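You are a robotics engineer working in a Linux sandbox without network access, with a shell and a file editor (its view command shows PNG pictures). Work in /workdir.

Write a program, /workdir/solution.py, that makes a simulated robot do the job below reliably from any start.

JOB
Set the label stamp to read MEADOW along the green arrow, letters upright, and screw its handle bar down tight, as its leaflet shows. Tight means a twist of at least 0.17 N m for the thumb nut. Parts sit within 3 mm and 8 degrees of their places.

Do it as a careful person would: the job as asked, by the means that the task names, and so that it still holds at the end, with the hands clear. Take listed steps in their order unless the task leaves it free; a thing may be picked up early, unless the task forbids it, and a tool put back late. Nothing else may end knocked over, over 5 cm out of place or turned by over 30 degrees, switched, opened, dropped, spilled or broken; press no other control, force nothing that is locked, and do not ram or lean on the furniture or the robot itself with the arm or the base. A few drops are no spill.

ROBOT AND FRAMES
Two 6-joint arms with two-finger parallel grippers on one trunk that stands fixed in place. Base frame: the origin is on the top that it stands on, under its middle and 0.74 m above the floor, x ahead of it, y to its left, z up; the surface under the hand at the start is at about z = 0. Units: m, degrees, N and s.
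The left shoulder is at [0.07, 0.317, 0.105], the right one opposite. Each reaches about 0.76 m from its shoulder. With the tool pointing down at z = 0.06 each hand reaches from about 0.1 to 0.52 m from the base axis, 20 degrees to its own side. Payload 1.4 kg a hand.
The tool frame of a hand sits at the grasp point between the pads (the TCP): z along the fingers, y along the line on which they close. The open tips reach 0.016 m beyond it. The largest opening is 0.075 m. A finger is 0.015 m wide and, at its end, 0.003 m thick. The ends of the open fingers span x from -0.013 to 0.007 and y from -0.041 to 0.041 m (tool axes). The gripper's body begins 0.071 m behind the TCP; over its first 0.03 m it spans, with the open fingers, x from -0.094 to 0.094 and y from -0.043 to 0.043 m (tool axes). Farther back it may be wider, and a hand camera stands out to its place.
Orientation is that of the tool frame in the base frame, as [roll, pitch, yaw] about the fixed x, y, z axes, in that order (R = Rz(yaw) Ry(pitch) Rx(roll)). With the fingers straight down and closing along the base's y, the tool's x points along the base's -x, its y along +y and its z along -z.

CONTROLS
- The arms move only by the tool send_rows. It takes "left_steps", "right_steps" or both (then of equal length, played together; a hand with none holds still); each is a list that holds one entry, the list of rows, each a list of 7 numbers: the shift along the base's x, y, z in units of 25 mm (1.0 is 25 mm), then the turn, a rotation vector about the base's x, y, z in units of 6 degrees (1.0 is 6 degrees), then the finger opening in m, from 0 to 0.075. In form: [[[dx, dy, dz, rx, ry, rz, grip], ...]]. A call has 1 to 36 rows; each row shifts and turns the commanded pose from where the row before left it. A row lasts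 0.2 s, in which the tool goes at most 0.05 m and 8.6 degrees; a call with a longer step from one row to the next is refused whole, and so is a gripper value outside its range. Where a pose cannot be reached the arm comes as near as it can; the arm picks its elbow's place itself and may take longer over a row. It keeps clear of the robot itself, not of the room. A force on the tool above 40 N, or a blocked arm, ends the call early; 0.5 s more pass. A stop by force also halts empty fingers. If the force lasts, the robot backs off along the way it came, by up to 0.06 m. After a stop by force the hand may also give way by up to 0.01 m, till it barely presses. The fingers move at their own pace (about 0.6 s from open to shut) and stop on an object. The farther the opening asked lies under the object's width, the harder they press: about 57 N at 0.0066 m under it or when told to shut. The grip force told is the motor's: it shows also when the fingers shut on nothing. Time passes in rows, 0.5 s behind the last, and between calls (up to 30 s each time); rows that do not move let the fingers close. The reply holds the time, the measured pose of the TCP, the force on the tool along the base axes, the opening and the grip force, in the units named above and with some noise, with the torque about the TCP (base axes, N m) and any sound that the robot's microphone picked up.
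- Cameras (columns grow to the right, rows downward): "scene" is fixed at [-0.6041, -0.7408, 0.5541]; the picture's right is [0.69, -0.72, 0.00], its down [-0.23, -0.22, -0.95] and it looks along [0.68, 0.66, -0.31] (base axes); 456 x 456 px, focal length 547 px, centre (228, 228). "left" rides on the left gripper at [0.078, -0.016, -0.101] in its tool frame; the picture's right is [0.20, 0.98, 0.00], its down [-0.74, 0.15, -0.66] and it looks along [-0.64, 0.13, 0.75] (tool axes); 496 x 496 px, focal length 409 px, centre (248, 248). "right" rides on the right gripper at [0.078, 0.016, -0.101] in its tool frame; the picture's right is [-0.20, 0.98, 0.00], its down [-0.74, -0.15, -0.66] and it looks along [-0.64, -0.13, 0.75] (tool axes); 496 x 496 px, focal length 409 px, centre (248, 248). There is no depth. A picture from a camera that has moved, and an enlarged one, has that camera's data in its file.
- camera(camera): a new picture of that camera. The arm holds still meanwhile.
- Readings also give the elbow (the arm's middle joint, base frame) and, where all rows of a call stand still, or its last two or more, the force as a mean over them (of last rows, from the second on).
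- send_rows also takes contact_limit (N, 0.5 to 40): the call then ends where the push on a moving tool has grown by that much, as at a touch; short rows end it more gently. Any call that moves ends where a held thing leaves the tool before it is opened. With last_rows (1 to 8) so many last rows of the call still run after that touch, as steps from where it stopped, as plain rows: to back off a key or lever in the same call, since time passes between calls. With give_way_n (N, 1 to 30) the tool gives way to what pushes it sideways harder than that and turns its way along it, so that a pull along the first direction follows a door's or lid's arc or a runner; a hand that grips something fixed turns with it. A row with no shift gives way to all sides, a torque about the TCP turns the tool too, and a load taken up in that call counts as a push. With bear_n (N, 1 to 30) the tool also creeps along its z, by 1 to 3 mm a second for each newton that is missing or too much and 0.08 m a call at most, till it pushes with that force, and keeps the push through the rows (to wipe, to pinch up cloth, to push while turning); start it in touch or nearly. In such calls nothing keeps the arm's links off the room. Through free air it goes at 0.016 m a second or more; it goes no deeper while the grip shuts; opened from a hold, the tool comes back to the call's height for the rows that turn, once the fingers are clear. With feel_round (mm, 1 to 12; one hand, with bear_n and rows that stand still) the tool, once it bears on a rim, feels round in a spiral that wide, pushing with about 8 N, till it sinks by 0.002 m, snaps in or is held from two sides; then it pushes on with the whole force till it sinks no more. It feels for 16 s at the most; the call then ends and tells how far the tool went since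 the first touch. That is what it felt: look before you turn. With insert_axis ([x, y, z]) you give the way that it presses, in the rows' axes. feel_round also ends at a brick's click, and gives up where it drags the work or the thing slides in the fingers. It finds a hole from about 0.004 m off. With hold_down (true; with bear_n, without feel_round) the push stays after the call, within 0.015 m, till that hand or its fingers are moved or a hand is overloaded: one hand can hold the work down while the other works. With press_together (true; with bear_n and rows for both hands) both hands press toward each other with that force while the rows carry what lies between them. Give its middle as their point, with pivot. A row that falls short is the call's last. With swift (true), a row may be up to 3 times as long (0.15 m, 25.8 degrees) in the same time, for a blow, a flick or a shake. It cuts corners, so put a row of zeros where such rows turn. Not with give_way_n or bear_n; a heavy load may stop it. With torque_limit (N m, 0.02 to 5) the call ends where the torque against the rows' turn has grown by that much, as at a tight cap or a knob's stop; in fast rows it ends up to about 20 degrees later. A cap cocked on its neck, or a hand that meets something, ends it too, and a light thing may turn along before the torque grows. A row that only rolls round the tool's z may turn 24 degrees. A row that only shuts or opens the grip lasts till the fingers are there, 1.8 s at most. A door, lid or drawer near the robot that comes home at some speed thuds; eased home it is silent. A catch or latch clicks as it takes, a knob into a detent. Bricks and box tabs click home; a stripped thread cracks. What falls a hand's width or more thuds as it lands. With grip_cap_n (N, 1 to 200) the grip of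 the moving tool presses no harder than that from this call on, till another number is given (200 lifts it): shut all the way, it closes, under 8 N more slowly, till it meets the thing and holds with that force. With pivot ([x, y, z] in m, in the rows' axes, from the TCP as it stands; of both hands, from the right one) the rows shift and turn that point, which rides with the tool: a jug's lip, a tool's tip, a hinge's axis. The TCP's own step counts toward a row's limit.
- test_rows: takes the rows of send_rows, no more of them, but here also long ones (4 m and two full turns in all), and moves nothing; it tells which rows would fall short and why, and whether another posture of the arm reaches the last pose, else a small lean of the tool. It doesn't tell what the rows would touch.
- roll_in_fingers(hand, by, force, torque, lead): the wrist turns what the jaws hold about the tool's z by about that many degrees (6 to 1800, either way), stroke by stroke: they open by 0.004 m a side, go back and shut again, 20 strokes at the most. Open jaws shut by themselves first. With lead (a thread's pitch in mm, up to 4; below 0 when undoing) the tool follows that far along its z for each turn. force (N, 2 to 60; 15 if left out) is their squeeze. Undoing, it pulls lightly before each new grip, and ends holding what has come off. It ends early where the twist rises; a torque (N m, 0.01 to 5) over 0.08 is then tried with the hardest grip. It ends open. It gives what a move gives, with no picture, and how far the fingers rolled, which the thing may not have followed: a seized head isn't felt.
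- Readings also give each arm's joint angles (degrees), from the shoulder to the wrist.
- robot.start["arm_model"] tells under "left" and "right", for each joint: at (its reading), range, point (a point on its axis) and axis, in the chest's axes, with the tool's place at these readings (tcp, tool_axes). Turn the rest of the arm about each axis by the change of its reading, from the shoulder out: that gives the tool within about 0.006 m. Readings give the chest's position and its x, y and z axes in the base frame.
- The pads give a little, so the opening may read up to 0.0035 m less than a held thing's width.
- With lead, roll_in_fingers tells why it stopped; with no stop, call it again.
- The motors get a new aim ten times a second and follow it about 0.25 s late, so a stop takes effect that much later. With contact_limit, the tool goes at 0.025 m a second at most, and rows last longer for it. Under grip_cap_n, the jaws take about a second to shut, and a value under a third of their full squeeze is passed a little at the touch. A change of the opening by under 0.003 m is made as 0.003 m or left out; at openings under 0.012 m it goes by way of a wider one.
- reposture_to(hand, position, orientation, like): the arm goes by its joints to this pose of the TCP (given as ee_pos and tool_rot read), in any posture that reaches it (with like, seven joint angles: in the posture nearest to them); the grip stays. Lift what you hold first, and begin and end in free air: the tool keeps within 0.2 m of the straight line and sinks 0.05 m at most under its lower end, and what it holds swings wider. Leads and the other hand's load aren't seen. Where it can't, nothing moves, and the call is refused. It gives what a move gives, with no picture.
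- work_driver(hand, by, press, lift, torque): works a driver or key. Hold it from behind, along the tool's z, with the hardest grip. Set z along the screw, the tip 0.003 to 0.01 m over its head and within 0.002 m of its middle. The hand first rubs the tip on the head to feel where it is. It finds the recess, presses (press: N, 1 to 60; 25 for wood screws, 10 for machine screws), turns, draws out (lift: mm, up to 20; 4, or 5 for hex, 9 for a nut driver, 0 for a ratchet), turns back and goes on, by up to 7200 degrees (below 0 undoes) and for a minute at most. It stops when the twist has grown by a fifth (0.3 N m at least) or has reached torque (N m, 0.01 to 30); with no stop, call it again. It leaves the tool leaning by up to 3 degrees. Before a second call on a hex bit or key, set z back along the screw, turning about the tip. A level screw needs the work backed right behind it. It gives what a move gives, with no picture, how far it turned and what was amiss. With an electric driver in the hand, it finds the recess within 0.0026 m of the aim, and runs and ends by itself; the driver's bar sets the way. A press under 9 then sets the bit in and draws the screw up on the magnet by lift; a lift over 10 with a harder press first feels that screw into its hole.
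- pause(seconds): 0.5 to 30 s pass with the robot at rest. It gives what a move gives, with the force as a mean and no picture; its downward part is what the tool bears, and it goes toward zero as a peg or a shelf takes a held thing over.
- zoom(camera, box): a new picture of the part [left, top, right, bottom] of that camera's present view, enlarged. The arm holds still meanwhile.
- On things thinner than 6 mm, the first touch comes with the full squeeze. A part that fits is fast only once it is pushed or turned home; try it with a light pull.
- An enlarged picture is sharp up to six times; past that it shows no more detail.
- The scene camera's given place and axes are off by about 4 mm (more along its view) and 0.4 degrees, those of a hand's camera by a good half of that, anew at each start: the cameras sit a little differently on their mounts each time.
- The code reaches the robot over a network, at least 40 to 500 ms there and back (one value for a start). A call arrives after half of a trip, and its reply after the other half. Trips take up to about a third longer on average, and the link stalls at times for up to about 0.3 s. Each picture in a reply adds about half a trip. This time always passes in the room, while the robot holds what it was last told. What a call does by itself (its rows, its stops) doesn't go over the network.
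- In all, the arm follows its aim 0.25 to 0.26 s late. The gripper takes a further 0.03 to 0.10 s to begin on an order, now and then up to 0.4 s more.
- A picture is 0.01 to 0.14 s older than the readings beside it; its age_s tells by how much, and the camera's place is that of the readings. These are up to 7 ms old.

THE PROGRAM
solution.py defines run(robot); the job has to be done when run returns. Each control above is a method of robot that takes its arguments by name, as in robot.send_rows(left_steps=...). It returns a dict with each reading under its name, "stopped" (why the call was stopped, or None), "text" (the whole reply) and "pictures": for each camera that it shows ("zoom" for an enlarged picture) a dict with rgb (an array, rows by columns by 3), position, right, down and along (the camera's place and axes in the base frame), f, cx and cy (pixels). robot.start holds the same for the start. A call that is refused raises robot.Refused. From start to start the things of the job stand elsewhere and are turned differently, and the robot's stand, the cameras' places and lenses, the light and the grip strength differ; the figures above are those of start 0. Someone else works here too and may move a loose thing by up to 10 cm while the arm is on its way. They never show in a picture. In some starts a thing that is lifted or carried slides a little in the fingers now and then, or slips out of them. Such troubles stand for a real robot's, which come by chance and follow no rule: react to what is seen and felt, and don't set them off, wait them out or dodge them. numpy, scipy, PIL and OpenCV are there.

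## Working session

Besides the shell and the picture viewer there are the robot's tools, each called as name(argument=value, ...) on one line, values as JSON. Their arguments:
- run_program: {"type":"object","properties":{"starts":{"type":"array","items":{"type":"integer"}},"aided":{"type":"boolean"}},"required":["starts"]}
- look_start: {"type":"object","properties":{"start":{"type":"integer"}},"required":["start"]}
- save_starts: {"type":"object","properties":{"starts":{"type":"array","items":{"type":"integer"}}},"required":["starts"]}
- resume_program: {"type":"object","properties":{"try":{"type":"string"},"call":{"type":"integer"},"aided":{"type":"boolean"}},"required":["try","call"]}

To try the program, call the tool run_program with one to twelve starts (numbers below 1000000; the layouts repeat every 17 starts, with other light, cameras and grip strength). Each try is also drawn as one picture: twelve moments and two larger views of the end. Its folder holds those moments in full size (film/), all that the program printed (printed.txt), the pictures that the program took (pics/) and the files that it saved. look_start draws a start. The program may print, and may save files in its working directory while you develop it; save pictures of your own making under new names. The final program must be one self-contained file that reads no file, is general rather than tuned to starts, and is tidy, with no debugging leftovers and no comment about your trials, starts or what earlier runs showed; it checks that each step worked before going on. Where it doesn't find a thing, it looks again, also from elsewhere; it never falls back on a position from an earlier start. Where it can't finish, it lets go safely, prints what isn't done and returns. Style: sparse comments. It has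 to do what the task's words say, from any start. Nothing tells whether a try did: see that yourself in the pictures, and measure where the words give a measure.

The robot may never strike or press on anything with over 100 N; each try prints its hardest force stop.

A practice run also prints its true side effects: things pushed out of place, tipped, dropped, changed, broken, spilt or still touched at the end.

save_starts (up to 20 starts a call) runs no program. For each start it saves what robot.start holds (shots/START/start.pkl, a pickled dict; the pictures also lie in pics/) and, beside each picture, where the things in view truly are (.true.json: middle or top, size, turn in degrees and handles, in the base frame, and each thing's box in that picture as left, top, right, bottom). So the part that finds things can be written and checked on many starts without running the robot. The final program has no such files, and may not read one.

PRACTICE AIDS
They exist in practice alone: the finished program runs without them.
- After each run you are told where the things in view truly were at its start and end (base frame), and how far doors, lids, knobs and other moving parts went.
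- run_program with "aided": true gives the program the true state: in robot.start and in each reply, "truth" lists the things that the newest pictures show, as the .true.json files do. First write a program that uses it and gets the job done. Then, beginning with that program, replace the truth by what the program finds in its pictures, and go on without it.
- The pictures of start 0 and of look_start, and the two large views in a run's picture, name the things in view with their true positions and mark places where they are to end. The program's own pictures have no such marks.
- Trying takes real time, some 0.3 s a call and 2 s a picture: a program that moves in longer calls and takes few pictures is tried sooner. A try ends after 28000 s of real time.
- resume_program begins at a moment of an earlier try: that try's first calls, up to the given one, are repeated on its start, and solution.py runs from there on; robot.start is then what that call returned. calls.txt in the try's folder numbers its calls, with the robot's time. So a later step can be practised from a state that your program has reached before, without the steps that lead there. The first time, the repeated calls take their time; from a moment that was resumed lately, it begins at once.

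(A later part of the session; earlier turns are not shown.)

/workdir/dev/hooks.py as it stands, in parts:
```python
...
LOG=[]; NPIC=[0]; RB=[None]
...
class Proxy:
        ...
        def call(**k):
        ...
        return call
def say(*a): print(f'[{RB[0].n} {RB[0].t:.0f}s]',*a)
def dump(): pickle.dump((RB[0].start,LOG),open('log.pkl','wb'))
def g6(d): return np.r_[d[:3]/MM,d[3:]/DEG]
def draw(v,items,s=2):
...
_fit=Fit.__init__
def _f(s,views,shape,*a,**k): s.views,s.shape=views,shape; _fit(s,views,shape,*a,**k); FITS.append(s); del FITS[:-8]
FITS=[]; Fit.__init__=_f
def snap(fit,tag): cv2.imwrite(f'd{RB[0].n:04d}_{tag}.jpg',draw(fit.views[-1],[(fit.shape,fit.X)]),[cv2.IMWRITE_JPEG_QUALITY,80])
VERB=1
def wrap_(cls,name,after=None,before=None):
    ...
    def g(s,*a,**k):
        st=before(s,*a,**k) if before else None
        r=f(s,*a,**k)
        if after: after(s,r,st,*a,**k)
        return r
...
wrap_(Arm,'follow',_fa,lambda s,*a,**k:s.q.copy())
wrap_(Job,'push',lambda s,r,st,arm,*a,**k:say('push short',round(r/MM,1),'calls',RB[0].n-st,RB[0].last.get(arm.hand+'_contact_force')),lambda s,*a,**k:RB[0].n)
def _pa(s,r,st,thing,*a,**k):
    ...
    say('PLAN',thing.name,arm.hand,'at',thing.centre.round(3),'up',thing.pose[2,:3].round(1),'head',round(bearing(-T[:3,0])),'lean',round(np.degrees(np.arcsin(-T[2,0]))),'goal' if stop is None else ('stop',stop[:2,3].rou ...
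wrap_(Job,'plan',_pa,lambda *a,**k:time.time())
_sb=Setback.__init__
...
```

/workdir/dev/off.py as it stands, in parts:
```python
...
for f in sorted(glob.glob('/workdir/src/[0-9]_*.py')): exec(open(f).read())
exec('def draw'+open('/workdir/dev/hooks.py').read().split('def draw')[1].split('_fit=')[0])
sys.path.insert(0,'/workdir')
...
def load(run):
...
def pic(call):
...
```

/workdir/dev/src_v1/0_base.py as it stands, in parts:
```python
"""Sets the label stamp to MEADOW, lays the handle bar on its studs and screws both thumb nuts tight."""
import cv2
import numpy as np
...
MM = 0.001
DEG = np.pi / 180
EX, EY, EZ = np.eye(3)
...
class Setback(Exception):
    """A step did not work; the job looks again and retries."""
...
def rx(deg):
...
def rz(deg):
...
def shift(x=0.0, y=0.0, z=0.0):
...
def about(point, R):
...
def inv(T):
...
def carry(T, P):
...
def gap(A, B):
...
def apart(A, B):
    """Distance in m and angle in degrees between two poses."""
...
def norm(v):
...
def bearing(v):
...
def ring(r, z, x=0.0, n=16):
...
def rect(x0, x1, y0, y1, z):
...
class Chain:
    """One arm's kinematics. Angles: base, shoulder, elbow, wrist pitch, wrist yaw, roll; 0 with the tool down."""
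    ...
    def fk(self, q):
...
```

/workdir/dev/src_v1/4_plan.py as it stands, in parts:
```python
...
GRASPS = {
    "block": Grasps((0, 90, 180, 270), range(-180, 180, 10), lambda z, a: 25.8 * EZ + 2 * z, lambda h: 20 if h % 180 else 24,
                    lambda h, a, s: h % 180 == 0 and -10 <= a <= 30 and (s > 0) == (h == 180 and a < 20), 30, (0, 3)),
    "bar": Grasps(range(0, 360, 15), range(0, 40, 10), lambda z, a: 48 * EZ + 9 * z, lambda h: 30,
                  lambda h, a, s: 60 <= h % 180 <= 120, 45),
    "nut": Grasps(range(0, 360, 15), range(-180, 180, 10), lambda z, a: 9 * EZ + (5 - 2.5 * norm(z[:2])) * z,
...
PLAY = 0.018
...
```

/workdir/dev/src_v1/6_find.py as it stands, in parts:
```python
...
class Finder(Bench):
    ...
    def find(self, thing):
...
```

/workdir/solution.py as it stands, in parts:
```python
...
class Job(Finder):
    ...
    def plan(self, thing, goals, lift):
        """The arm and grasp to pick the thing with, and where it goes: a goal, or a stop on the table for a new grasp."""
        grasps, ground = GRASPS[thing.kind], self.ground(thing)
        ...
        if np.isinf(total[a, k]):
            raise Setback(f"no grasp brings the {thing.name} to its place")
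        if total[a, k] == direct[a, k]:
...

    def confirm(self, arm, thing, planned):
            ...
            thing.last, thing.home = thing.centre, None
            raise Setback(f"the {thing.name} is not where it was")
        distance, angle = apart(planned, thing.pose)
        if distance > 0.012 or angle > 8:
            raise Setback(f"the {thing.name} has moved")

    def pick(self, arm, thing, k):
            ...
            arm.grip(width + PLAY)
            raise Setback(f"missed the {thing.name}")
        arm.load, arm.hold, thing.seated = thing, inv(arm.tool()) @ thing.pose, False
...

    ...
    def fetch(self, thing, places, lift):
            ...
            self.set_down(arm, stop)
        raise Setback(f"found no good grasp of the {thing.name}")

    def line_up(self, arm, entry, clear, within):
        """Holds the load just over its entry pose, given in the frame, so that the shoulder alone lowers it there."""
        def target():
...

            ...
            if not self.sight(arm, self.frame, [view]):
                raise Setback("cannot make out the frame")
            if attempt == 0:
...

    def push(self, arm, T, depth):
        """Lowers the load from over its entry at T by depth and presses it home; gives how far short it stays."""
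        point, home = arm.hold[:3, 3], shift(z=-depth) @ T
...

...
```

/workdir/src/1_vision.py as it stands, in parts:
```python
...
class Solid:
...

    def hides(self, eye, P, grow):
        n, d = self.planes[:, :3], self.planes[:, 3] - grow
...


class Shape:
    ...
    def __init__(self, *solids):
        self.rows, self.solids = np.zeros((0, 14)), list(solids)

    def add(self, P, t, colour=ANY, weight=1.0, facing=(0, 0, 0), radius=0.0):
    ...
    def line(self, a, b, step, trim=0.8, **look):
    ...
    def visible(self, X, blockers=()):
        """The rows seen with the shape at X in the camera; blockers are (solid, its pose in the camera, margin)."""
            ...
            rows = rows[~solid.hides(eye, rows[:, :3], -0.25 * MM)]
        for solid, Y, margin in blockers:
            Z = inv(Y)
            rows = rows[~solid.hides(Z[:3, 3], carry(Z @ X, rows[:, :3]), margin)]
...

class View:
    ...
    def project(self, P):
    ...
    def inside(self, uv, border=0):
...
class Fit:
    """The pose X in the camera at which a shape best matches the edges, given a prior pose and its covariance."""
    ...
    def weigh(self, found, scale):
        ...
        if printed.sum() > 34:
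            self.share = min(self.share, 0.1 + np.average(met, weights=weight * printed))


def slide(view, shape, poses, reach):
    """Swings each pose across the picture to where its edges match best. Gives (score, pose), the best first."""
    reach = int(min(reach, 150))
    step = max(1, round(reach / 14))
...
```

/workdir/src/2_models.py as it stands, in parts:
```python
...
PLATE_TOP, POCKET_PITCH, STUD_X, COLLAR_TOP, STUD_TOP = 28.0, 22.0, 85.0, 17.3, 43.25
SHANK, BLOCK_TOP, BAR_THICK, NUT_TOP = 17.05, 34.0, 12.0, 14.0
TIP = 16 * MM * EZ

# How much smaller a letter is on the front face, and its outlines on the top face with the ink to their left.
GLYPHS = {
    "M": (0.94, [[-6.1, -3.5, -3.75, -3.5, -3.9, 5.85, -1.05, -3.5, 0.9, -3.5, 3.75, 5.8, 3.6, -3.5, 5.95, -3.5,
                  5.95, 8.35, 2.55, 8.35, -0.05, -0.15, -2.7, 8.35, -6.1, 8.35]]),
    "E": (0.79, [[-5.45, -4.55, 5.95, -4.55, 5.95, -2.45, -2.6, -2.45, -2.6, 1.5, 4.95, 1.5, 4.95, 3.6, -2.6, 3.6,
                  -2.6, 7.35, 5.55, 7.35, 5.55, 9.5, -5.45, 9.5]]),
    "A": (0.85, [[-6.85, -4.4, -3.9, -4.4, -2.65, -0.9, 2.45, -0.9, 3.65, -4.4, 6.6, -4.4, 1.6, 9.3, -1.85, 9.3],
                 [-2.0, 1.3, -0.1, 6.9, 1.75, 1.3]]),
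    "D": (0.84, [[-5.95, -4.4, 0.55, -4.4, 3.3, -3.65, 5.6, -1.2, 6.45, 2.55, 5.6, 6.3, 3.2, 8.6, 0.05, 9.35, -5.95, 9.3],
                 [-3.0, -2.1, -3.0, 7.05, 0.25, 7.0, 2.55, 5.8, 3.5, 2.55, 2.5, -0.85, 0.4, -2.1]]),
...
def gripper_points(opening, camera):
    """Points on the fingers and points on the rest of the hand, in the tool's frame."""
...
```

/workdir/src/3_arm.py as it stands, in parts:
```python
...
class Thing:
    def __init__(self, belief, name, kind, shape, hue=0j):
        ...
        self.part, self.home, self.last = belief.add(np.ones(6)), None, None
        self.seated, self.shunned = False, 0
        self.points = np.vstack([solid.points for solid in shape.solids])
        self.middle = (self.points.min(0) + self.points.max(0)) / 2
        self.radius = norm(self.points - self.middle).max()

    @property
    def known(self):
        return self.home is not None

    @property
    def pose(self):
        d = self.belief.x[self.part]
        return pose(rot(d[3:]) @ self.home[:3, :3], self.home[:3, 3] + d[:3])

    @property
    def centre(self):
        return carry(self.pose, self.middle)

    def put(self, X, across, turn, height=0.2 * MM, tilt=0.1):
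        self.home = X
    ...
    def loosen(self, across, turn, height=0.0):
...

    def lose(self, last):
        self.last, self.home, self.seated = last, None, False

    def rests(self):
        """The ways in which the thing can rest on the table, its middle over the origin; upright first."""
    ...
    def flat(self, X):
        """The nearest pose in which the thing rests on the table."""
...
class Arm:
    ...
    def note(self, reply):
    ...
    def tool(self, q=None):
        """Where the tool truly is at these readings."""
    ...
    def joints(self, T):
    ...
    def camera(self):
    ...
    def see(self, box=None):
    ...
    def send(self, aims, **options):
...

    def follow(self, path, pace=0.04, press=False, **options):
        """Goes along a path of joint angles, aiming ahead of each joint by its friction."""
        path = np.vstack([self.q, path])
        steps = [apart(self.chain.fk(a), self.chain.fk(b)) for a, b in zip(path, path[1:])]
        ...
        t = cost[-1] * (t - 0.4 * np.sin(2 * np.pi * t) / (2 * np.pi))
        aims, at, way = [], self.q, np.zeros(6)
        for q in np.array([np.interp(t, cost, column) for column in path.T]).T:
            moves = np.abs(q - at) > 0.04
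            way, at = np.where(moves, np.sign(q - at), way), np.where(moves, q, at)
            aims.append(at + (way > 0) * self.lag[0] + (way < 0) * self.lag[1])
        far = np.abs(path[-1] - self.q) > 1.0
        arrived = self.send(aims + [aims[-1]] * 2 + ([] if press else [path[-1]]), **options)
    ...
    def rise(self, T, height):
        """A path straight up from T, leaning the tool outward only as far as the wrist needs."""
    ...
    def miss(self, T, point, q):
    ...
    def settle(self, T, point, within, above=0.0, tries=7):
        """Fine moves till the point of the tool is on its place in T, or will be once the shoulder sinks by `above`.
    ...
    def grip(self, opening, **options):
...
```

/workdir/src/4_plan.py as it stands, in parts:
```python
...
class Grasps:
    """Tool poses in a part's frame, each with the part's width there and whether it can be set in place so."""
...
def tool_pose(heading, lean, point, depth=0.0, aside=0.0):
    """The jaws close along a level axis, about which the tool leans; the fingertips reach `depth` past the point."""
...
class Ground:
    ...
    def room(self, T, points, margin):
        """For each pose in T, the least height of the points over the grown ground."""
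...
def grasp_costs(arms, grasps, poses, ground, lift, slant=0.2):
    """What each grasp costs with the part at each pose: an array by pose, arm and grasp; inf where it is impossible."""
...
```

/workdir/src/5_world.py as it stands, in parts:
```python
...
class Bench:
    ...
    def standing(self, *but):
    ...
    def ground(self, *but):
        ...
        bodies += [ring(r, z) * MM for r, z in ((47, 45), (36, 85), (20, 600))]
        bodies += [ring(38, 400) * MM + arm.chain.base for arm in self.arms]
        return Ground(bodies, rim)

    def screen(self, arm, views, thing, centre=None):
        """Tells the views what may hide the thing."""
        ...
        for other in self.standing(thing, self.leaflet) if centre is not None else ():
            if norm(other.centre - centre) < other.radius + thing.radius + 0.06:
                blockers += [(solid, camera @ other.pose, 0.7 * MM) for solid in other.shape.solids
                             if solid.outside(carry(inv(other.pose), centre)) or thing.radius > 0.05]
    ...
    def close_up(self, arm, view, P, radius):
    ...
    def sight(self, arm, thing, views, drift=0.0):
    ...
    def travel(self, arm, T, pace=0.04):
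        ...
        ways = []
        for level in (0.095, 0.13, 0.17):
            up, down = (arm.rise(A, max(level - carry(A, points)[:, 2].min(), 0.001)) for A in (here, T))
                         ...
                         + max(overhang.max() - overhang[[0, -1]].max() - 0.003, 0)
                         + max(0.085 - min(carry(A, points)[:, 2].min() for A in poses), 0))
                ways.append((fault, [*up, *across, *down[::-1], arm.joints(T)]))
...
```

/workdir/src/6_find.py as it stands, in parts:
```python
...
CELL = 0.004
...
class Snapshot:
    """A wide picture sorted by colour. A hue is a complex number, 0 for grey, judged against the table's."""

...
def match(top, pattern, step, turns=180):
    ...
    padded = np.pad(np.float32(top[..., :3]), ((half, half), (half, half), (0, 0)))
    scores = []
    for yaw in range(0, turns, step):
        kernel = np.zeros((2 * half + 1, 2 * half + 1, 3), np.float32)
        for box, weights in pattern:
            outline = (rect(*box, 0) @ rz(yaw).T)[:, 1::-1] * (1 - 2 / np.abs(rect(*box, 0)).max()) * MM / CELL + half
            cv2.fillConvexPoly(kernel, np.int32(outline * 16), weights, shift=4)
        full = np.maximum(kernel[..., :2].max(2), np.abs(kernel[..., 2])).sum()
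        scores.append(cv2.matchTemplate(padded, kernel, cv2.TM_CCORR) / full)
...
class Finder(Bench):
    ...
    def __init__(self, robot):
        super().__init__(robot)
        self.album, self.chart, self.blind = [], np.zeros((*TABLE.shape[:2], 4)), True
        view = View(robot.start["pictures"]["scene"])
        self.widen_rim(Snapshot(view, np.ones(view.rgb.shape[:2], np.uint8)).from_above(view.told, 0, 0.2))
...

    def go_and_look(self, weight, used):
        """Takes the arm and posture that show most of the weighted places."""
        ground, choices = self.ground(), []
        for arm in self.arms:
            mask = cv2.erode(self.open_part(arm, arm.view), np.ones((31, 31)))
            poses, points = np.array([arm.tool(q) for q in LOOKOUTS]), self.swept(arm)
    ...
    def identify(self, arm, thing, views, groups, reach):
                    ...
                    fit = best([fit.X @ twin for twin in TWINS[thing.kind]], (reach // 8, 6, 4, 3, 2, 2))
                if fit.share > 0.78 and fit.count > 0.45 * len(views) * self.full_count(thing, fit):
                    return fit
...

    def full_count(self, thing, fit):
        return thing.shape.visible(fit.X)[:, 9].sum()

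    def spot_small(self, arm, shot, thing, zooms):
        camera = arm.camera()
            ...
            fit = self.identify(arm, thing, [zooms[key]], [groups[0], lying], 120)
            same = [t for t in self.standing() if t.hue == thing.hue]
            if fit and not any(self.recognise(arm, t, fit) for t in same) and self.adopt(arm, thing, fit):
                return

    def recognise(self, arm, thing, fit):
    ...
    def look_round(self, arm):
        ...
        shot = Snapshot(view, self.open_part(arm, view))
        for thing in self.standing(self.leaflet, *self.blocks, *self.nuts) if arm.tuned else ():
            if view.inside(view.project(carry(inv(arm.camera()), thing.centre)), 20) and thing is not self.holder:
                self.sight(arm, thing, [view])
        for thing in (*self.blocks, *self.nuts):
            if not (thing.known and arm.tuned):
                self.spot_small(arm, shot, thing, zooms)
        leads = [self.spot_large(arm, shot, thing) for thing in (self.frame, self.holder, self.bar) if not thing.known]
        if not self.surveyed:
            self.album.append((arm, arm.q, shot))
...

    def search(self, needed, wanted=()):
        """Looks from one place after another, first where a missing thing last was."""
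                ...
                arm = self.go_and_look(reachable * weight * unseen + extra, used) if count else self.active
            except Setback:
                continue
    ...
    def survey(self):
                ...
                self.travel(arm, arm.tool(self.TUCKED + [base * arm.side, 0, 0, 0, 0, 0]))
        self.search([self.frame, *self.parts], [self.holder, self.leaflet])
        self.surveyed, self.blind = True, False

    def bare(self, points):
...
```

```bash
cd /workdir; cat > /tmp/p.py <<'E'
import re
def sub(f,a,b,n=1):
    s=open('src/'+f).read(); assert s.count(a)>=1,(f,a); open('src/'+f,'w').write(s.replace(a,b) if n==0 else s.replace(a,b,n))
sub('1_vision.py','''    def hides(self, eye''','''    def outside(self, point):
        return (self.planes @ np.r_[point, 1]).max() > 0

    def hides(self, eye''')
sub('1_vision.py','''        self.rows, self.solids = np.zeros((0, 14)), list(solids)
''','''        self.rows, self.solids, self.riders = np.zeros((0, 14)), list(solids), {}
''')
sub('1_vision.py','''        for solid, Y, margin in blockers:
''','''        riders = [(solid, X @ place, 0.7 * MM) for shape, place in self.riders.items() for solid in shape.solids]
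        for solid, Y, margin in (*riders, *blockers):
''')
sub('1_vision.py','''            self.share = min(self.share, 0.1 + np.average(met, weights=weight * printed))
''','''            self.share = min(self.share, 0.1 + np.average(met, weights=weight * printed))

    def spin(self, angle):
        A = np.kron(np.eye(2), rz(angle))
        self.X, self.info, self.pull = self.X @ pose(rz(angle)), A.T @ self.info @ A, A.T @ self.pull
''')
sub('2_models.py','''TIP = 16 * MM * EZ
''','''TIP = 16 * MM * EZ

# A hue is a complex number: red against blue, and green against both; 0 is grey.
HUES = {"M": 0.81 - 0.37j, "E": 0.9 + 0.42j, "A": -0.77 + 0.01j, "D": 0.92 + 0.1j, "O": -0.06 + 0.55j,
        "W": -0.23 - 0.43j, "brass": 1.12 + 0.4j, "wood": 0.3 + 0.045j, "table": 0.165j}

# Moves that leave a thing looking much the same.
TWINS = {"block": [pose(rz(a)) for a in range(0, 360, 90)], "nut": [shift(), about(9.15 * MM * EZ, rx(180))],
         "frame": [pose(rz(a), k * POCKET_PITCH * MM * EX) for a in (0, 180) for k in (-1, 0, 1)],
         "bar": [shift()], "holder": [shift()]}
''')
sub('3_arm.py','''        self.seated, self.shunned = False, 0
''','''        self.carrier, self.shunned = None, 0
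''')
sub('3_arm.py','''        self.radius = norm(self.points - self.middle).max()

    @property
    def known(self):
        return self.home is not None

    @property
    def pose(self):
''','''        self.radius = norm(self.points - self.middle).max()
        self.bulk = np.vstack([self.points * [u, 1, 1] for u in np.linspace(1, 0, int(self.radius / 0.012) + 1)])

    @property
    def known(self):
        return self.carrier.known if self.carrier else self.home is not None

    @property
    def seat(self):
        return self.carrier.shape.riders[self.shape]

    @property
    def pose(self):
        if self.carrier:
            return self.carrier.pose @ self.seat
''')
sub('3_arm.py','''    def lose(self, last):
        self.last, self.home, self.seated = last, None, False
''','''    def sit(self, carrier, place):
        self.carrier, carrier.shape.riders[self.shape] = carrier, place

    def lose(self, last):
        if self.carrier:
            del self.carrier.shape.riders[self.shape]
        self.last, self.home, self.carrier = last, None, None
''')
sub('3_arm.py','''        aims, at, way = [], self.q, np.zeros(6)
        for q in np.array([np.interp(t, cost, column) for column in path.T]).T:
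            moves = np.abs(q - at) > 0.04
            way, at = np.where(moves, np.sign(q - at), way), np.where(moves, q, at)
            aims.append(at + (way > 0) * self.lag[0] + (way < 0) * self.lag[1])
''','''        aims, way = self.ahead(np.array([np.interp(t, cost, column) for column in path.T]).T)
''')
sub('3_arm.py','''    def follow(self, path, pace=0.04, press=False, **options):
        """Goes along a path of joint angles, aiming ahead of each joint by its friction."""
''','''    def ahead(self, path):
        """Aims that lead each joint along the path by its friction, and the way in which each last moves."""
        aims, at, way = [], self.q, np.zeros(6)
        for q in path:
            moves = np.abs(q - at) > 0.04
            way, at = np.where(moves, np.sign(q - at), way), np.where(moves, q, at)
            aims.append(at + (way > 0) * self.lag[0] + (way < 0) * self.lag[1])
        return aims, way

    def follow(self, path, pace=0.04, press=False, **options):
''')
sub('5_world.py','''        bodies += [ring(38, 400) * MM + arm.chain.base for arm in self.arms]
''','''        bodies += [ring(38, 400) * MM + arm.chain.base for arm in self.arms]
        if self.bar.carrier and not self.frame.known:
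            bodies.append(ring(0.12, 0.1) + self.frame.last)
''')
sub('5_world.py','''            if norm(other.centre - centre) < other.radius + thing.radius + 0.06:
''','''            if norm(other.centre - centre) < other.radius + thing.radius + 0.06 and other.carrier is not thing:
''')
sub('5_world.py','(0.095, 0.13, 0.17)','(0.11, 0.14, 0.17)')
sub('5_world.py','max(0.085 - min','max(0.1 - min')
sub('6_find.py','''    """A wide picture sorted by colour. A hue is a complex number, 0 for grey, judged against the table's."""''','''    """A wide picture sorted by colour, with the camera's cast taken off by the table's hue."""''')
sub('6_find.py','''    scores = []
    for yaw in range(0, turns, step):
        kernel = np.zeros((2 * half + 1, 2 * half + 1, 3), np.float32)
        for box, weights in pattern:
            outline = (rect(*box, 0) @ rz(yaw).T)[:, 1::-1] * (1 - 2 / np.abs(rect(*box, 0)).max()) * MM / CELL + half
            cv2.fillConvexPoly(kernel, np.int32(outline * 16), weights, shift=4)
''','''    u, scores = np.arange(-half, half + 1) * CELL / MM, []
    for yaw in range(0, turns, step):
        kernel, w = np.zeros((len(u), len(u), 3), np.float32), (u[:, None] + 1j * u) * np.exp(-1j * yaw * DEG)
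        for (x0, x1, y0, y1), weights in pattern:
            kernel[(x0 <= w.real) & (w.real < x1) & (y0 <= w.imag) & (w.imag < y1)] = weights
''')
sub('6_find.py','''        self.album, self.chart, self.blind = [], np.zeros((*TABLE.shape[:2], 4)), True
''','''        self.album, self.chart, self.blind, self.surveyed = [], np.zeros((*TABLE.shape[:2], 4)), True, False
''')
sub('6_find.py','''    def go_and_look(self, weight, used):''','''    def go_and_look(self, weight, used, arms=None):''')
sub('6_find.py','''        for arm in self.arms:
            mask = cv2.erode(self.open_part(arm, arm.view)''','''        for arm in arms or self.arms:
            mask = cv2.erode(self.open_part(arm, arm.view)''')
sub('6_find.py','''                if fit.share > 0.78 and fit.count > 0.45 * len(views) * self.full_count(thing, fit):''','''                if fit.share > 0.78 and fit.count > 0.45 * thing.shape.visible(fit.X)[:, 9].sum():''')
sub('6_find.py','''    def full_count(self, thing, fit):
        return thing.shape.visible(fit.X)[:, 9].sum()

''','')
sub('6_find.py','''            same = [t for t in self.standing() if t.hue == thing.hue]
            if fit and not any(self.recognise(arm, t, fit) for t in same) and self.adopt(arm, thing, fit):
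                return
''','''            same = [t for t in self.standing() if t.hue == thing.hue and not t.carrier]
            if fit and not any(self.recognise(arm, t, fit) for t in same) and self.adopt(arm, thing, fit):
                return
''')
sub('6_find.py','''        for thing in self.standing(self.leaflet, *self.blocks, *self.nuts) if arm.tuned else ():
            if view.inside(view.project(carry(inv(arm.camera()), thing.centre)), 20) and thing is not self.holder:
                self.sight(arm, thing, [view])
        for thing in (*self.blocks, *self.nuts):
            if not (thing.known and arm.tuned):
                self.spot_small(arm, shot, thing, zooms)
        leads = [self.spot_large(arm, shot, thing) for thing in (self.frame, self.holder, self.bar) if not thing.known]
''','''        loose = [t for t in self.things if not t.carrier and t is not self.leaflet]
        for thing in loose:
            if thing.hue and not (thing.known and arm.tuned):
                self.spot_small(arm, shot, thing, zooms)
        for thing in (self.frame, self.bar):
            if thing in loose and thing.known and view.inside(view.project(carry(inv(arm.camera()), thing.centre)), 20):
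                self.sight(arm, thing, [view])
        leads = [self.spot_large(arm, shot, thing) for thing in loose if not thing.hue and not thing.known]
''')
sub('6_find.py','''    def search(self, needed, wanted=()):''','''    def find(self, needed, wanted=()):''')
sub('6_find.py','''        self.search([self.frame, *self.parts], [self.holder, self.leaflet])
        self.surveyed, self.blind = True, False
''','''        self.find([self.frame, *self.parts], [self.holder, self.leaflet])
        for arm in sorted(self.arms, key=lambda arm: arm is not self.active):
            used = set()
            for place in (-0.08, 0.08, 0):
                self.go_and_look(self.around(carry(self.frame.pose, place * EX), 0.06), used, [arm])
                self.look_round(arm)
        self.surveyed, self.blind = True, False
''')
E
python3 /tmp/p.py; cat > src/7_job.py <<'E'


# ---------------------------------------------------------------- picking up and setting down

class Handler(Finder):
    def stops(self, thing, ground, rests, step=30):
        """Poses in which the thing can be set down on free spots between the arms."""
        grid = np.array([shift(x, y) for x in np.arange(0.14, 0.47, 0.01) for y in np.arange(-0.35, 0.351, 0.01)])
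        free = ground.room(grid, np.r_[ring(0.015, 0, n=6), ring(0.03, 0, n=10)], 6) > -1 * MM
        spots = []
        for p in sorted(grid[free & self.bare(grid[:, :3, 3]), :3, 3],
                        key=lambda p: max(norm(p - arm.chain.base) for arm in self.arms)):
            if all(norm(p - s) > 0.045 + 0.3 * abs(p[1]) for s in spots):
                spots.append(p)
        if not spots:
            raise Setback("no free spot on the table")
        stops = np.array([pose(rz(a), p) @ X for p in spots[:24] for a in range(0, 360, step) for X in rests])
        return stops[ground.room(stops, thing.bulk, 10) > -1 * MM]

    def plan(self, thing, goals, lift):
        """The arm and grasp to pick the thing with, and where it goes: a goal, or a stop on the table for a new grasp."""
        grasps, ground = GRASPS[thing.kind], self.ground(thing)
        here = grasp_costs(self.arms, grasps, thing.pose[None], ground, 0.012, 0.6)[0] + thing.shunned
        there = 1.5 * grasp_costs(self.arms, grasps, goals, self.ground(thing, *self.blocks), lift)
        there[:, :, ~grasps.final] = np.inf
        direct, to_go = here + there.min(0), there.min(0)
        onward = np.full((1, *here.shape), np.inf)
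        if direct.min() > 9:
            upright = thing.pose[2, 2] > 0.7
            stops = self.stops(thing, ground, thing.rests()[:1 if upright else 6], 90 if thing.kind == "nut" else 30)
            costs = grasp_costs(self.arms, grasps, stops, ground, 0.012)
            for _ in range(4 if len(stops) else 0):
                onward = costs + 6 + (costs + to_go).min((1, 2), keepdims=True)
                to_go = np.minimum(to_go, onward.min(0))
        total = np.minimum(direct, here + onward.min(0))
        a, k = np.unravel_index(total.argmin(), total.shape)
        if np.isinf(total[a, k]):
            for other in self.standing(self.frame, self.holder, self.leaflet):
                if norm(other.centre - thing.centre) < 0.1 and not other.carrier and other is not thing:
                    other.lose(other.centre)
            thing.lose(thing.centre)
            raise Setback(f"no grasp brings the {thing.name} to its place")
        if total[a, k] == direct[a, k]:
            return self.arms[a], k, there[:, a, k].argmin(), None
        return self.arms[a], k, None, stops[onward[:, a, k].argmin()]

    def confirm(self, arm, thing, planned):
        if not self.sight(arm, thing, [arm.see()], 0.012):
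            thing.lose(carry(planned, thing.middle))
            raise Setback(f"the {thing.name} is not where it was")
        distance, angle = apart(planned, thing.pose)
        if distance > 0.012 or angle > 8:
            raise Setback(f"the {thing.name} has moved")

    def pick(self, arm, thing, k):
        grasps, planned = GRASPS[thing.kind], thing.pose
        grasp, width = grasps.poses[k], grasps.width[k]
        self.use(arm)
        arm.opening = width + PLAY
        self.travel(arm, arm.tool(arm.rise(planned @ grasp, 0.04)[-1]))
        self.confirm(arm, thing, planned)
        tried = np.outer([a is arm for a in self.arms], norm((grasps.poses - grasp).reshape(-1, 16)) < 0.3)
        thing.shunned = thing.shunned + 2.0 * tried
        T = thing.pose @ grasp
        arm.follow([*arm.rise(T, 0.025)[::-1], arm.joints(T)], 0.012)
        self.confirm(arm, thing, planned)
        arm.settle(thing.pose @ grasp, TIP / 2, 0.9 * MM)
        arm.grip(0, grip_cap_n=grasps.force)
        if not width - 0.006 < arm.width < width + 0.004:
            thing.lose(thing.centre)
            raise Setback(f"missed the {thing.name}")
        arm.load, arm.hold = thing, inv(arm.tool()) @ thing.pose
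        arm.hold[1, 3] -= carry(arm.hold, thing.middle)[1]
        arm.follow(arm.rise(arm.tool(), 0.03), 0.012)
        self.check_hold(arm)
        thing.shunned = thing.shunned - 2.0 * tried

    def release(self, arm):
        thing, arm.load = arm.load, None
        if thing:
            thing.put(arm.tool() @ arm.hold, 3 * MM, 4, 2 * MM, 3)
        arm.grip(max(arm.width, 0.024) + 0.016)
        arm.follow(arm.rise(arm.tool(), 0.033), 0.012)

    def set_down(self, arm, X, sure=True):
        thing = arm.load
        self.travel(arm, arm.tool(arm.rise(X @ inv(arm.hold), 0.03)[-1]))
        try:
            self.check_hold(arm)
        except Setback:
            if sure or not arm.load:
                raise
        T = X @ inv(arm.hold)
        T[2, 3] += max(2 * MM - carry(T, self.swept(arm)[:-len(thing.bulk)])[:, 2].min(), 0)
        arm.follow([*arm.rise(T, 0.02)[::-1], *arm.line(shift(z=-3 * MM) @ T, T)], 0.006, press=True)
        self.release(arm)
        thing.put(thing.flat(thing.pose), 3 * MM, 4)
        self.confirm(arm, thing, thing.pose)

    def put_aside(self, arm):
        thing, ground = arm.load, self.ground()
        stops = self.stops(thing, ground, thing.rests())
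        costs = grasp_costs([arm], Grasps([inv(arm.hold)], arm.width), stops, ground, 0.012, 0.6)[:, 0, 0]
        costs += 5 * (stops[:, 2, 2] < 0.7) + 10 * norm(stops[:, :3, 3] - arm.tool()[:3, 3])
        if not np.isfinite(costs).any():
            raise Setback(f"nowhere to put the {thing.name}")
        self.set_down(arm, stops[costs.argmin()], False)

    def free_hands(self):
        """After a setback: sets down what a hand still holds, and lifts the open hand off."""
        arm = self.active
        arm.note(self.robot.pause(seconds=1))
        try:
            self.check_grip(arm)
        except Setback:
            pass
        if arm.load:
            self.put_aside(arm)
        elif not arm.opening:
            self.release(arm)

    def fetch(self, thing, places, lift):
        """Gets the thing into a hand, in a grasp that reaches one of the places, given in the frame."""
        for _ in range(6):
            arm, k, goal, stop = self.plan(thing, self.frame.pose @ places, lift)
            self.pick(arm, thing, k)
            if stop is None:
                return arm, places[goal]
            self.set_down(arm, stop)
        raise Setback(f"found no good grasp of the {thing.name}")


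# ---------------------------------------------------------------- the job

class Job(Handler):
    # The torque reading at which a nut is left; it includes the wrist's friction.
    TIGHT = 0.33
    NUT_SEAT = (COLLAR_TOP + BAR_THICK) * MM

    def __init__(self, robot):
        super().__init__(robot)
        self.proofread, self.tight = False, []

    def see_frame(self, arm, views):
        if not self.sight(arm, self.frame, views) and not self.sight(arm, self.frame, [arm.see()], 0.004):
            self.frame.loosen(2 * MM, 1)
            raise Setback("cannot make out the frame")

    def offset(self, arm, thing, place, view):
        """How far the thing shows from this place in the frame, or None if it does not show there."""
        X = inv(arm.camera()) @ self.frame.pose @ place
        views = [view if thing is self.bar else self.close_up(arm, view, carry(X, thing.middle), thing.radius + 0.012)]
        self.screen(arm, views, thing, carry(self.frame.pose @ place, thing.middle))
        spread = np.diag([0.6 * MM, 0.6 * MM, 4 * MM, 3 * DEG, 3 * DEG, 3 * DEG]) ** 2
        fit = max((Fit(views, thing.shape, X @ shift(z=z * MM), X, spread, (9, 6, 4, 3, 2, 2)) for z in (0, -2, 2, 4)),
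                  key=lambda fit: fit.share)
        return gap(X, fit.X) if fit.share > 0.68 else None

    def sits(self, arm, thing, place, view, height=1.6 * MM):
        d = self.offset(arm, thing, place, view)
        return d is not None and norm(d[:2]) < 2 * MM and abs(d[2]) < height and norm(d[3:]) < 6 * DEG

    def line_up(self, arm, entry, clear, within):
        """Holds the load just over its entry pose, given in the frame, so that the shoulder alone lowers it there."""
        def target():
            return self.frame.pose @ entry @ inv(arm.hold)

        self.travel(arm, arm.tool(arm.rise(target(), clear)[-1]))
        for attempt in range(6):
            self.see_frame(arm, self.check_hold(arm))
            if attempt == 0:
                arm.follow(arm.line(shift(z=5 * MM) @ target()), 0.008)
            if arm.settle(target(), arm.hold[:3, 3], within * (1 + attempt / 4), 5 * MM) and attempt:
                break
        return target()

    def push(self, arm, T, depth):
        """Lowers the load from over its entry at T by depth and presses it home; gives how far short it stays."""
        point, home = arm.hold[:3, 3], shift(z=-depth) @ T
        q = arm.q.copy()
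        while arm.miss(T, point, q)[2] < 3 * MM:
            q[1] += 0.05
        arm.follow([q, *arm.line(shift(z=-8 * MM) @ home, arm.tool(q))], 0.004, press=True)
        for size in (0.8, 1.5, 2.2):
            if -arm.miss(home, point, arm.q)[2] < 2 * MM:
                break
            aim, turn = arm.aim, np.linspace(0, 4 * np.pi, 17)
            arm.send([aim + size * np.array([0, 0.4, 0, np.sin(a), np.cos(a), 2 * np.sin(a / 2)]) for a in turn] + [aim])
        self.frame.loosen(0.7 * MM, 0.3)
        self.check_hold(arm)
        return (inv(self.frame.pose) @ arm.tool() @ arm.hold)[2, 3]

    def insert(self, thing, places, depth, clear, height=1.6 * MM):
        """Brings the thing down by depth onto one of the places, given in the frame, and checks that it sits there."""
        self.find([self.frame, thing])
        place = min(places, key=lambda place: sum(apart(self.frame.pose @ place, thing.pose)))
        arm = self.active
        if apart(self.frame.pose @ place, thing.pose)[0] < 0.008 and self.inspect([(thing, place)], height):
            return thing.sit(self.frame, place)
        arm, place = self.fetch(thing, places, depth + 0.008)
        for _ in range(3):
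            T = self.line_up(arm, shift(z=depth) @ place, clear, 0.5 * MM)
            if self.push(arm, T, depth) < place[2, 3] + 4 * MM:
                break
            arm.follow(arm.rise(arm.tool(), 0.025), 0.008)
        else:
            raise Setback(f"the {thing.name} does not go in")
        self.release(arm)
        view = arm.see()
        self.see_frame(arm, [view])
        if not self.sits(arm, thing, place, view, height):
            thing.lose(thing.centre)
            raise Setback(f"the {thing.name} does not sit right")
        thing.sit(self.frame, place)

    def inspect(self, seats, height=1.6 * MM):
        """Looks from up to three places whether each thing sits on its place. One that does not is taken for lost."""
        used = set()
        for _ in range(3):
            arm = self.go_and_look(sum(self.around(thing.centre, 0.04) for thing, _ in seats), used)
            view = arm.see()
            if self.sight(arm, self.frame, [view]):
                seats = [(thing, place) for thing, place in seats if not self.sits(arm, thing, place, view, height)]
            if not seats:
                return True
        for thing, _ in seats:
            if thing.carrier:
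                thing.lose(thing.centre)
        return False

    def set_letter(self, block):
        place = shift((self.blocks.index(block) - 2.5) * POCKET_PITCH * MM, 0, -SHANK * MM)
        self.insert(block, place[None], SHANK * MM, 0.022)

    def read_word(self):
        self.proofread = self.inspect([(block, block.seat) for block in self.blocks], 2.2 * MM)

    def set_bar(self):
        places = np.array([pose(rz(a), COLLAR_TOP * MM * EZ) for a in (0, 180)])
        self.insert(self.bar, places, (STUD_TOP - COLLAR_TOP) * MM, 0.015)

    def set_nut(self, nut):
        taken = [np.sign(other.seat[0, 3]) for other in self.nuts if other.carrier]
        places = [pose(rz(a), np.array([side * STUD_X, 0, STUD_TOP - 8]) * MM)
                  for side in (-1, 1) if side not in taken for a in range(0, 360, 15)]
        self.insert(nut, np.array(places), 8 * MM, 0.015, 4 * MM)

    def circle(self, nut):
        """The arm that can go farthest round the nut, and its tool poses there in clockwise order."""
        ground, choices = self.ground(nut), []
        for lean in (0, 10, 20, 30):
            poses = np.array([tool_pose(-h, lean, 9 * MM * EZ, 4.5 * MM) for h in range(0, 360, 4)])
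            costs = grasp_costs(self.arms, Grasps(poses, 24.6 * MM), nut.pose[None], ground, 0.01)[0]
            for arm, blocked in zip(self.arms, np.isinf(costs)):
                order = np.roll(np.arange(len(poses)), -blocked.argmax())
                arc = max(np.split(order, np.flatnonzero(blocked[order])), key=len)[3:-2]
                choices.append((len(arc) * (1 - lean / 45) + 5 * (arm is self.active), arm, poses[arc]))
        _, arm, poses = max(choices, key=lambda choice: choice[0])
        if len(poses) < 12:
            raise Setback(f"cannot turn the {nut.name}")
        return arm, poses

    def centre_on(self, arm, nut, grasp):
        """Measures how far down its stud the nut is, and brings the open fingers evenly round it."""
        view = arm.see()
        self.see_frame(arm, [view])
        d = self.offset(arm, nut, nut.seat, view)
        if d is None or norm(d[:2]) > 3 * MM:
            nut.lose(nut.centre)
            raise Setback(f"the {nut.name} is not on its stud")
        nut.sit(self.frame, shift(z=max(d[2], self.NUT_SEAT - nut.seat[2, 3])) @ nut.seat)

    def screw(self, nut):
        """Runs the nut down in long, light strokes, then tightens it in short ones with a hard grip."""
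        arm, grasps = self.circle(nut)
        self.use(arm)
        arm.opening, snug = 0.042, nut in self.tight
        rolls = arm.joints(nut.pose @ grasps)[:, 5]
        middle = min(np.abs(rolls - 16).argmin(), len(grasps) - 9)
        T = nut.pose @ grasps[middle if snug else 0]
        self.travel(arm, arm.tool(arm.rise(T, 0.025)[-1]))
        self.centre_on(arm, nut)
        for _ in range(50):
            path, first = arm.joints(nut.pose @ grasps), middle if snug else 0
            at = np.abs(path[:, 5] - arm.q[5]).argmin()
            arm.follow(path[np.linspace(at, first, abs(at - first) + 1).round().astype(int)], 0.04 if at != first else 0.01)
            self.centre_on(arm, nut)
            arm.settle(nut.pose @ grasps[first], 0.7 * TIP, 1.0 * MM)
            arm.grip(0, grip_cap_n=50 if snug else 10)
            if not 0.02 < arm.width < 0.028:
                raise Setback(f"missed the {nut.name}")
            path, down = arm.joints(nut.pose @ grasps), nut.seat[2, 3] < self.NUT_SEAT + 1.3 * MM
            if snug:
                twist = self.tighten(arm, arm.joints(nut.pose @ grasps[first:first + 9]))
            else:
                twist = arm.twist if arm.follow(path, torque_limit=0.1) else 0.2
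            arm.grip(0.042)
            self.frame.loosen(0.5 * MM, 0.2)
            if snug and twist >= self.TIGHT:
                self.release(arm)
                if not down:
                    raise Setback(f"the {nut.name} jams before it is down")
                return self.tight.append(nut)
            snug = down and twist > 0.12
        raise Setback(f"the {nut.name} does not tighten")

    def tighten(self, arm, path):
        """Turns on in small steps till two readings in a row are high enough; gives the last twist."""
        steps = np.linspace(0, len(path) - 1, 2 * len(path) - 1)[1:]
        path = np.array([np.interp(steps, range(len(path)), column) for column in (path - path[0] + arm.q).T]).T
        for aim in arm.ahead(path)[0]:
            arm.send([aim] * 2)
            twist = arm.twist
            if twist >= self.TIGHT:
                arm.note(self.robot.pause(seconds=0.5))
                twist = (twist + arm.twist) / 2
            if twist >= self.TIGHT or arm.width < 0.0215:
                break
        return twist

    def left_to_do(self):
        """The open steps in their order, as (words, action, arguments)."""
        steps = [(not self.surveyed, "finding the parts", self.survey)]
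        steps += [(not b.carrier, f"setting the {b.name}", self.set_letter, b) for b in self.blocks]
        steps += [(not self.proofread, "checking the word", self.read_word),
                  (not self.bar.carrier, "laying the handle bar on", self.set_bar)]
        for nut in self.nuts:
            steps += [(not nut.carrier, f"putting the {nut.name} on", self.set_nut, nut),
                      (nut not in self.tight, f"tightening the {nut.name}", self.screw, nut)]
        if self.tight:
            first = self.tight[0]
            steps += [(self.tight.count(first) < 2, f"checking that the {first.name} is still tight", self.screw, first)]
        return [step[1:] for step in steps if step[0]]

    def attempt(self, action, *arguments):
        try:
            action(*arguments)
            return True
        except (Setback, self.robot.Refused) as setback:
            print("Setback:", setback)
            for arm in self.arms:
                arm.aim = arm.aim if isinstance(setback, Setback) else None
            return False

    def work(self):
        tries = Counter()
        while self.left_to_do() and not any(arm.load for arm in self.arms):
            words, *step = self.left_to_do()[0]
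            tries[words] += 1
            if tries[words] > 12:
                break
            if not self.attempt(*step):
                any(self.attempt(self.free_hands) for _ in range(3))
        for arm in sorted(self.arms, key=lambda arm: arm is not self.active):
            if arm.load:
                self.attempt(self.release, arm)
            self.attempt(self.park, arm)
        left = [words for words, *_ in self.left_to_do()]
        print("Not done: " + "; ".join(left) if left else "Done: the stamp reads MEADOW and both thumb nuts are tight.")


def run(robot):
    Job(robot).work()
E
sed -i 's/^import cv2$/from collections import Counter\n\nimport cv2/' src/0_base.py
sed -i 's/def centre_on(self, arm, nut, grasp):/def see_nut(self, arm, nut):/; s/self.centre_on(arm, nut)/self.see_nut(arm, nut)/; s/"""Measures how far down its stud the nut is, and brings the open fingers evenly round it."""/"""Measures how far down its stud the nut is."""/' src/7_job.py
./build.sh; python3 - <<'E'
exec(open('/workdir/dev/off.py').read())
st,L,C=load('runs/014_start17')
K=Chain(st,'left')
for q in [Bench.TUCKED+[50,0,0,0,0,0]]+[np.array([0,s,e,-5,0,0.]) for s,e in ((-25,25),(-12,10),(0,-2),(20,-28),(35,-45))]:
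    T=K.fk(q); P=carry(T,np.vstack(gripper_points(.075,np.array([.078,0,-.1])))); print(q,T[:3,3],P.min(0),P.max(0))
print([ (e[0],e[2]) for e in L if e[0]=='call'][:20])
E
```

```text
1689 solution.py
[ 50. -25.  25.  -5.   0.   0.] [0.14 0.4  0.16] [0.07 0.31 0.14] [0.25 0.51 0.37]
[  0. -25.  25.  -5.   0.   0.] [0.19 0.3  0.16] [0.09 0.24 0.14] [0.28 0.36 0.37]
[  0. -12.  10.  -5.   0.   0.] [0.25 0.3  0.19] [0.15 0.24 0.17] [0.34 0.36 0.4 ]
[ 0.  0. -2. -5.  0.  0.] [0.31 0.3  0.19] [0.2  0.24 0.18] [0.39 0.36 0.4 ]
[  0.  20. -28.  -5.   0.   0.] [0.42 0.3  0.2 ] [0.3  0.24 0.19] [0.49 0.36 0.42]
[  0.  35. -45.  -5.   0.   0.] [0.48 0.3  0.18] [0.36 0.24 0.16] [0.56 0.36 0.4 ]
[('call', 'camera'), ('call', 'camera'), ('call', 'reposture_to'), ('call', 'send_rows'), ('call', 'reposture_to'), ('call', 'send_rows'), ('call', 'camera'), ('call', 'zoom'), ('call', 'send_rows'), ('call', 'camera'), ('call', 'zoom'), ('call', 'zoom'), ('call', 'zoom'), ('call', 'send_rows'), ('call', 'camera'), ('call', 'zoom'), ('call', 'send_rows'), ('call', 'camera'), ('call', 'send_rows'), ('call', 'send_rows')]
```

```bash
cd /workdir; python3 - <<'E'
s=open('dev/hooks.py').read()
s=s.replace("def say(*a): print(f'[{RB[0].n} {RB[0].t:.0f}s]',*a)","""TRACE=[]
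def say(*a): TRACE.append(' '.join(map(str,(f'[{RB[0].n} {RB[0].t:.0f}s]',*a))))
def print(*a): say('PRINT',*a)
import builtins""")
s=s.replace("def dump(): pickle.dump((RB[0].start,LOG),open('log.pkl','wb'))","def dump(): pickle.dump((RB[0].start,LOG),open('log.pkl','wb')); open('trace.txt','w').write('\\n'.join(TRACE)+'\\n')")
s=s.replace("FITS.append(s); del FITS[:-8]","FITS.append(s); del FITS[:-12]")
s=s.replace("def snap(fit,tag): cv2.imwrite(f'd{RB[0].n:04d}_{tag}.jpg',draw(fit.views[-1],[(fit.shape,fit.X)]),[cv2.IMWRITE_JPEG_QUALITY,80])",
"def snap(fit,tag): cv2.imwrite(f'd{RB[0].n:04d}_{tag}.jpg'.replace(' ',''),draw(fit.views[-1],[(fit.shape,fit.X)],1.5),[cv2.IMWRITE_JPEG_QUALITY,75])")
s=s.replace("""        r=f(s,*a,**k)
        if after""","""        try: r=f(s,*a,**k)
        except Setback:
            if name=='check_hold' and FITS: say('holdfail',[round(x.share,2) for x in FITS[-6:]]); snap(max(FITS[-6:],key=lambda x:x.share),'hold_FAIL')
            raise
        if after""")
s=s.replace("wrap_(Job,'push',lambda s,r,st,arm,*a,**k:say('push short',round(r/MM,1)","wrap_(Job,'push',lambda s,r,st,arm,*a,**k:say('push z',round(r/MM,1)")
s=s.replace("wrap_(Job,'plan'","wrap_(Handler,'plan'")
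s+='''
def _sa(s,r,st,arm,thing,views,*a):
    if not r:
        f=max(FITS[-3:],key=lambda f:f.share); say('sightfail',arm.hand[0],thing.name,f'{f.share:.2f} n{f.count:.0f}'); snap(f,thing.name+'_NOSIGHT')
wrap_(Bench,'sight',_sa)
def _oa(s,r,st,arm,thing,place,view):
    f=max(FITS[-4:],key=lambda f:f.share); say('offset',thing.name,f'{f.share:.2f} n{f.count:.0f} z{place[2,3]/MM:.1f}',None if r is None else g6(r).round(1)); snap(f,thing.name+'_offset')
wrap_(Job,'offset',_oa)
def _ida(s,r,st,arm,thing,views,*a):
    if r is None and FITS and FITS[-1].views is views:
        f=max([f for f in FITS if f.views is views],key=lambda f:f.share); say('noid',thing.name,f'{f.share:.2f} n{f.count:.0f}')
        if f.share>.55: snap(f,thing.name+'_NOID')
wrap_(Finder,'identify',_ida)
wrap_(Bench,'adopt',lambda s,r,st,arm,thing,fit:say('ADOPT',thing.name,r,*((thing.centre.round(3),thing.pose[2,:3].round(2),round(bearing(thing.pose[:3,0]))) if r else ())))
wrap_(Finder,'go_and_look',lambda s,r,st,*a:say('lookout',r.hand,r.q.round()))
wrap_(Job,'tighten',lambda s,r,st,arm,path:say('tighten',round(r,2),'turned',round(st[0]-arm.q[5],1),'w',arm.width,[e[4][arm.hand+'_wrist_torque'][2] for e in LOG[st[1]:] if e[0]=='call']),lambda s,arm,path:(arm.q[5],len(LOG)))
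wrap_(Job,'circle',lambda s,r,st,nut:say('circle',r[0].hand,len(r[1])*4,'lean',round(np.degrees(np.arccos(-r[1][0][2,2])))))
wrap_(Job,'attempt',None,lambda s,action,*a:say('STEP',action.__name__,*[getattr(x,'name',getattr(x,'hand','')) for x in a]))
def _ma(s,r,st): LOG.append(('mount',s.hand,s.mount)); say('mount',s.hand,r,round(FITS[-1].share,2),g6(gap(st,s.mount)).round(1))
wrap_(Arm,'find_mount',_ma,lambda s:s.mount)
'''
open('dev/hooks.py','w').write(s)
open('dev/x6.py','w').write('''def run(robot):
    robot=Proxy(robot); t0=time.time()
    try:
        job=Job(robot); job.work()
        say('leaflet',job.leaflet.known and (job.leaflet.pose[:2,3].round(3),round(bearing(job.leaflet.pose[:3,0]))),'holder',job.holder.known)
    except Exception: say('CRASH',traceback.format_exc())
    dump()
    builtins.print(f'calls {robot.n} pics {NPIC[0]} real {time.time()-t0:.0f}s')
    for l in [l for l in TRACE if 'PRINT' in l or 'CRASH' in l][-4:]: builtins.print(l[-300:])
''')
E
cat > dev/t_find.py <<'E'
exec(open('/workdir/dev/off.py').read())
import os
os.makedirs('/tmp/o',exist_ok=True); os.chdir('/tmp/o')
exec(open('/workdir/dev/hooks.py').read())
class Fake:
    Refused=ValueError
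    def __init__(s,st): s.start=st; s.n=0; s.t=0
    def camera(s,camera): return {**s.call[4],'pictures':{camera:pic(s.call)}}
    def zoom(s,camera,box):
        c=np.array(box).reshape(2,2).mean(0)
        for z in s.zooms:
            if norm(np.array(z[3]['box']).reshape(2,2).mean(0)-c)<12: return {'pictures':{'zoom':pic(z)}}
        p=pic(s.call); l,t,r,b=box; k=448/(r-l); say('fakezoom')
        return {'pictures':{'zoom':{**p,'rgb':cv2.resize(p['rgb'][t:b,l:r],None,fx=k,fy=k,interpolation=cv2.INTER_CUBIC),'f':p['f']*k,'cx':(p['cx']-l)*k,'cy':(p['cy']-t)*k}}}
for S in sys.argv[1:]:
    st,L,C=load(f'/workdir/runs/014_start{S}'); R=Fake(st); RB[0]=R; TRACE.clear()
    for f in glob.glob('*.jpg'): os.remove(f)
    job=Job(R); A={a.hand:a for a in job.arms}
    for e in L:
        if e[0]=='mount': A[e[1]].mount=e[2]
    calls=[e for e in L if e[0]=='call']; truth={}
    t0=time.time()
    for i,e in enumerate(calls):
        if e[2]!='zoom':
            for a in job.arms: a.note(e[4])
        if e[2]=='camera' and i>1:
            R.call,R.n,R.zooms=e,e[1],[]
            for z in calls[i+1:]:
                if z[2]!='zoom': break
                R.zooms.append(z)
            for t in e[4]['truth']: truth[(t['name'],*t['centre'])]=t
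            job.look_round(A[e[3]['camera']])
    open(f'/tmp/o/trace{S}.txt','w').write('\n'.join(TRACE))
    out=[]
    for t in job.things:
        if not t.known: out.append(t.name+' MISSING'); continue
        c=t.centre if t.kind!='leaflet' else carry(t.pose,[0,.0965,0])
        k={'block':'letter block','nut':'thumb nut','leaflet':'stamp leaflet'}.get(t.kind,t.name)
        u=min((u for u in truth.values() if u['name']==k),key=lambda u:norm(c[:2]-u['centre'][:2]))
        out.append(f"{t.name.split()[-1]} {norm(c[:2]-u['centre'][:2])/MM:.0f}mm {(bearing(t.pose[:3,0])-u['yaw']+180)%360-180:.0f}"+('' if t.pose[2,2]>.99 else ' LYING'))
    builtins.print(S,f'{time.time()-t0:.0f}s',' | '.join(out))
E
python3 dev/t_find.py 17; cut -c1-130 /tmp/o/trace17.txt | head -70
```

```text
Traceback (most recent call last):
  File "/workdir/dev/t_find.py", line 25, in <module>
    for a in job.arms: a.note(e[4])
                       ~~~~~~^^^^^^
  File "<string>", line 126, in note
KeyError: 'left_tool_rot'
cut: /tmp/o/trace17.txt: No such file or directory
```

```bash
cd /workdir; python3 - <<'E'
exec(open('/workdir/dev/off.py').read())
st,L,C=load('runs/014_start17')
seen=set()
for e in L:
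    if e[0]=='call':
        k=(e[2],tuple(x for x in e[4] if 'tool_rot' in x))
        if k not in seen: seen.add(k); print(k,[x for x in e[4] if not x.startswith(('left','right'))])
E
grep -rh "pause" runs/*/calls.txt | head -2; grep -rh "stopped" runs/011_start2/printed.txt | head -3 | cut -c1-400
```

```text
('camera', ()) ['stopped', 'text', 'taken', 'truth', 'pictures']
('reposture_to', ('left_tool_rot', 'right_tool_rot')) ['stopped', 'text', 't', 'chest position', 'chest axes', 'truth', 'pictures']
('send_rows', ('left_tool_rot', 'right_tool_rot')) ['stopped', 'text', 't', 'chest position', 'chest axes', 'truth', 'pictures']
('zoom', ()) ['stopped', 'text', '5.91 times; it has an f, cx and cy of its own', 'truth', 'pictures']
[47 346s] STOPPED send_rows stopped in row 7 (right hand): the torque grew by the amount asked; the commanded pose is now the measured one
stopped in row 7 (right hand): the torque grew by the amount asked; the commanded pose is now the measured one
```

```bash
cd /workdir; grep -n -A8 "def see\|def note" dev/src_v1/3_arm.py | head -40; grep -n "told" dev/src_v1/3_arm.py
```

```text
101:    def note(self, reply):
102-        R = Rotation.from_euler("xyz", reply[self.hand + "_tool_rot"], degrees=True).as_matrix()
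103-        self.width = reply[self.hand + "_grip_width"]
104-        self.moved_to(self.chain.ik(pose(R, reply[self.hand + "_ee_pos"])))
105-        return reply
106-
107-    def moved_to(self, q):
108-        if self.q is not None:
109-            self.slack = np.clip(self.slack + (q - self.q) / 0.3, -1, 1)
--
140:    def see(self, box=None):
141-        if box is None:
142-            return View(self.robot.camera(camera=self.hand)["pictures"][self.hand])
143-        return View(self.robot.zoom(camera=self.hand, box=box)["pictures"]["zoom"])
144-
145-    def find_mount(self):
146-        """Places the camera on the hand by the outline of the open fingers."""
147-        view, shape, told = self.see(), fingers_shape(self.width), inv(self.mount)
148-        X = pose(told[:3, :3], slide(view, shape, [told], 22)[0][1][:3, 3])
99:        self.mount = inv(self.chain.fk(self.q)) @ self.view.told
147:        view, shape, told = self.see(), fingers_shape(self.width), inv(self.mount)
148:        X = pose(told[:3, :3], slide(view, shape, [told], 22)[0][1][:3, 3])
149:        fit = Fit([view], shape, X, told, np.diag([3 * MM] * 3 + [0.1 * DEG] * 3) ** 2, (10, 6, 4, 3, 2))
```

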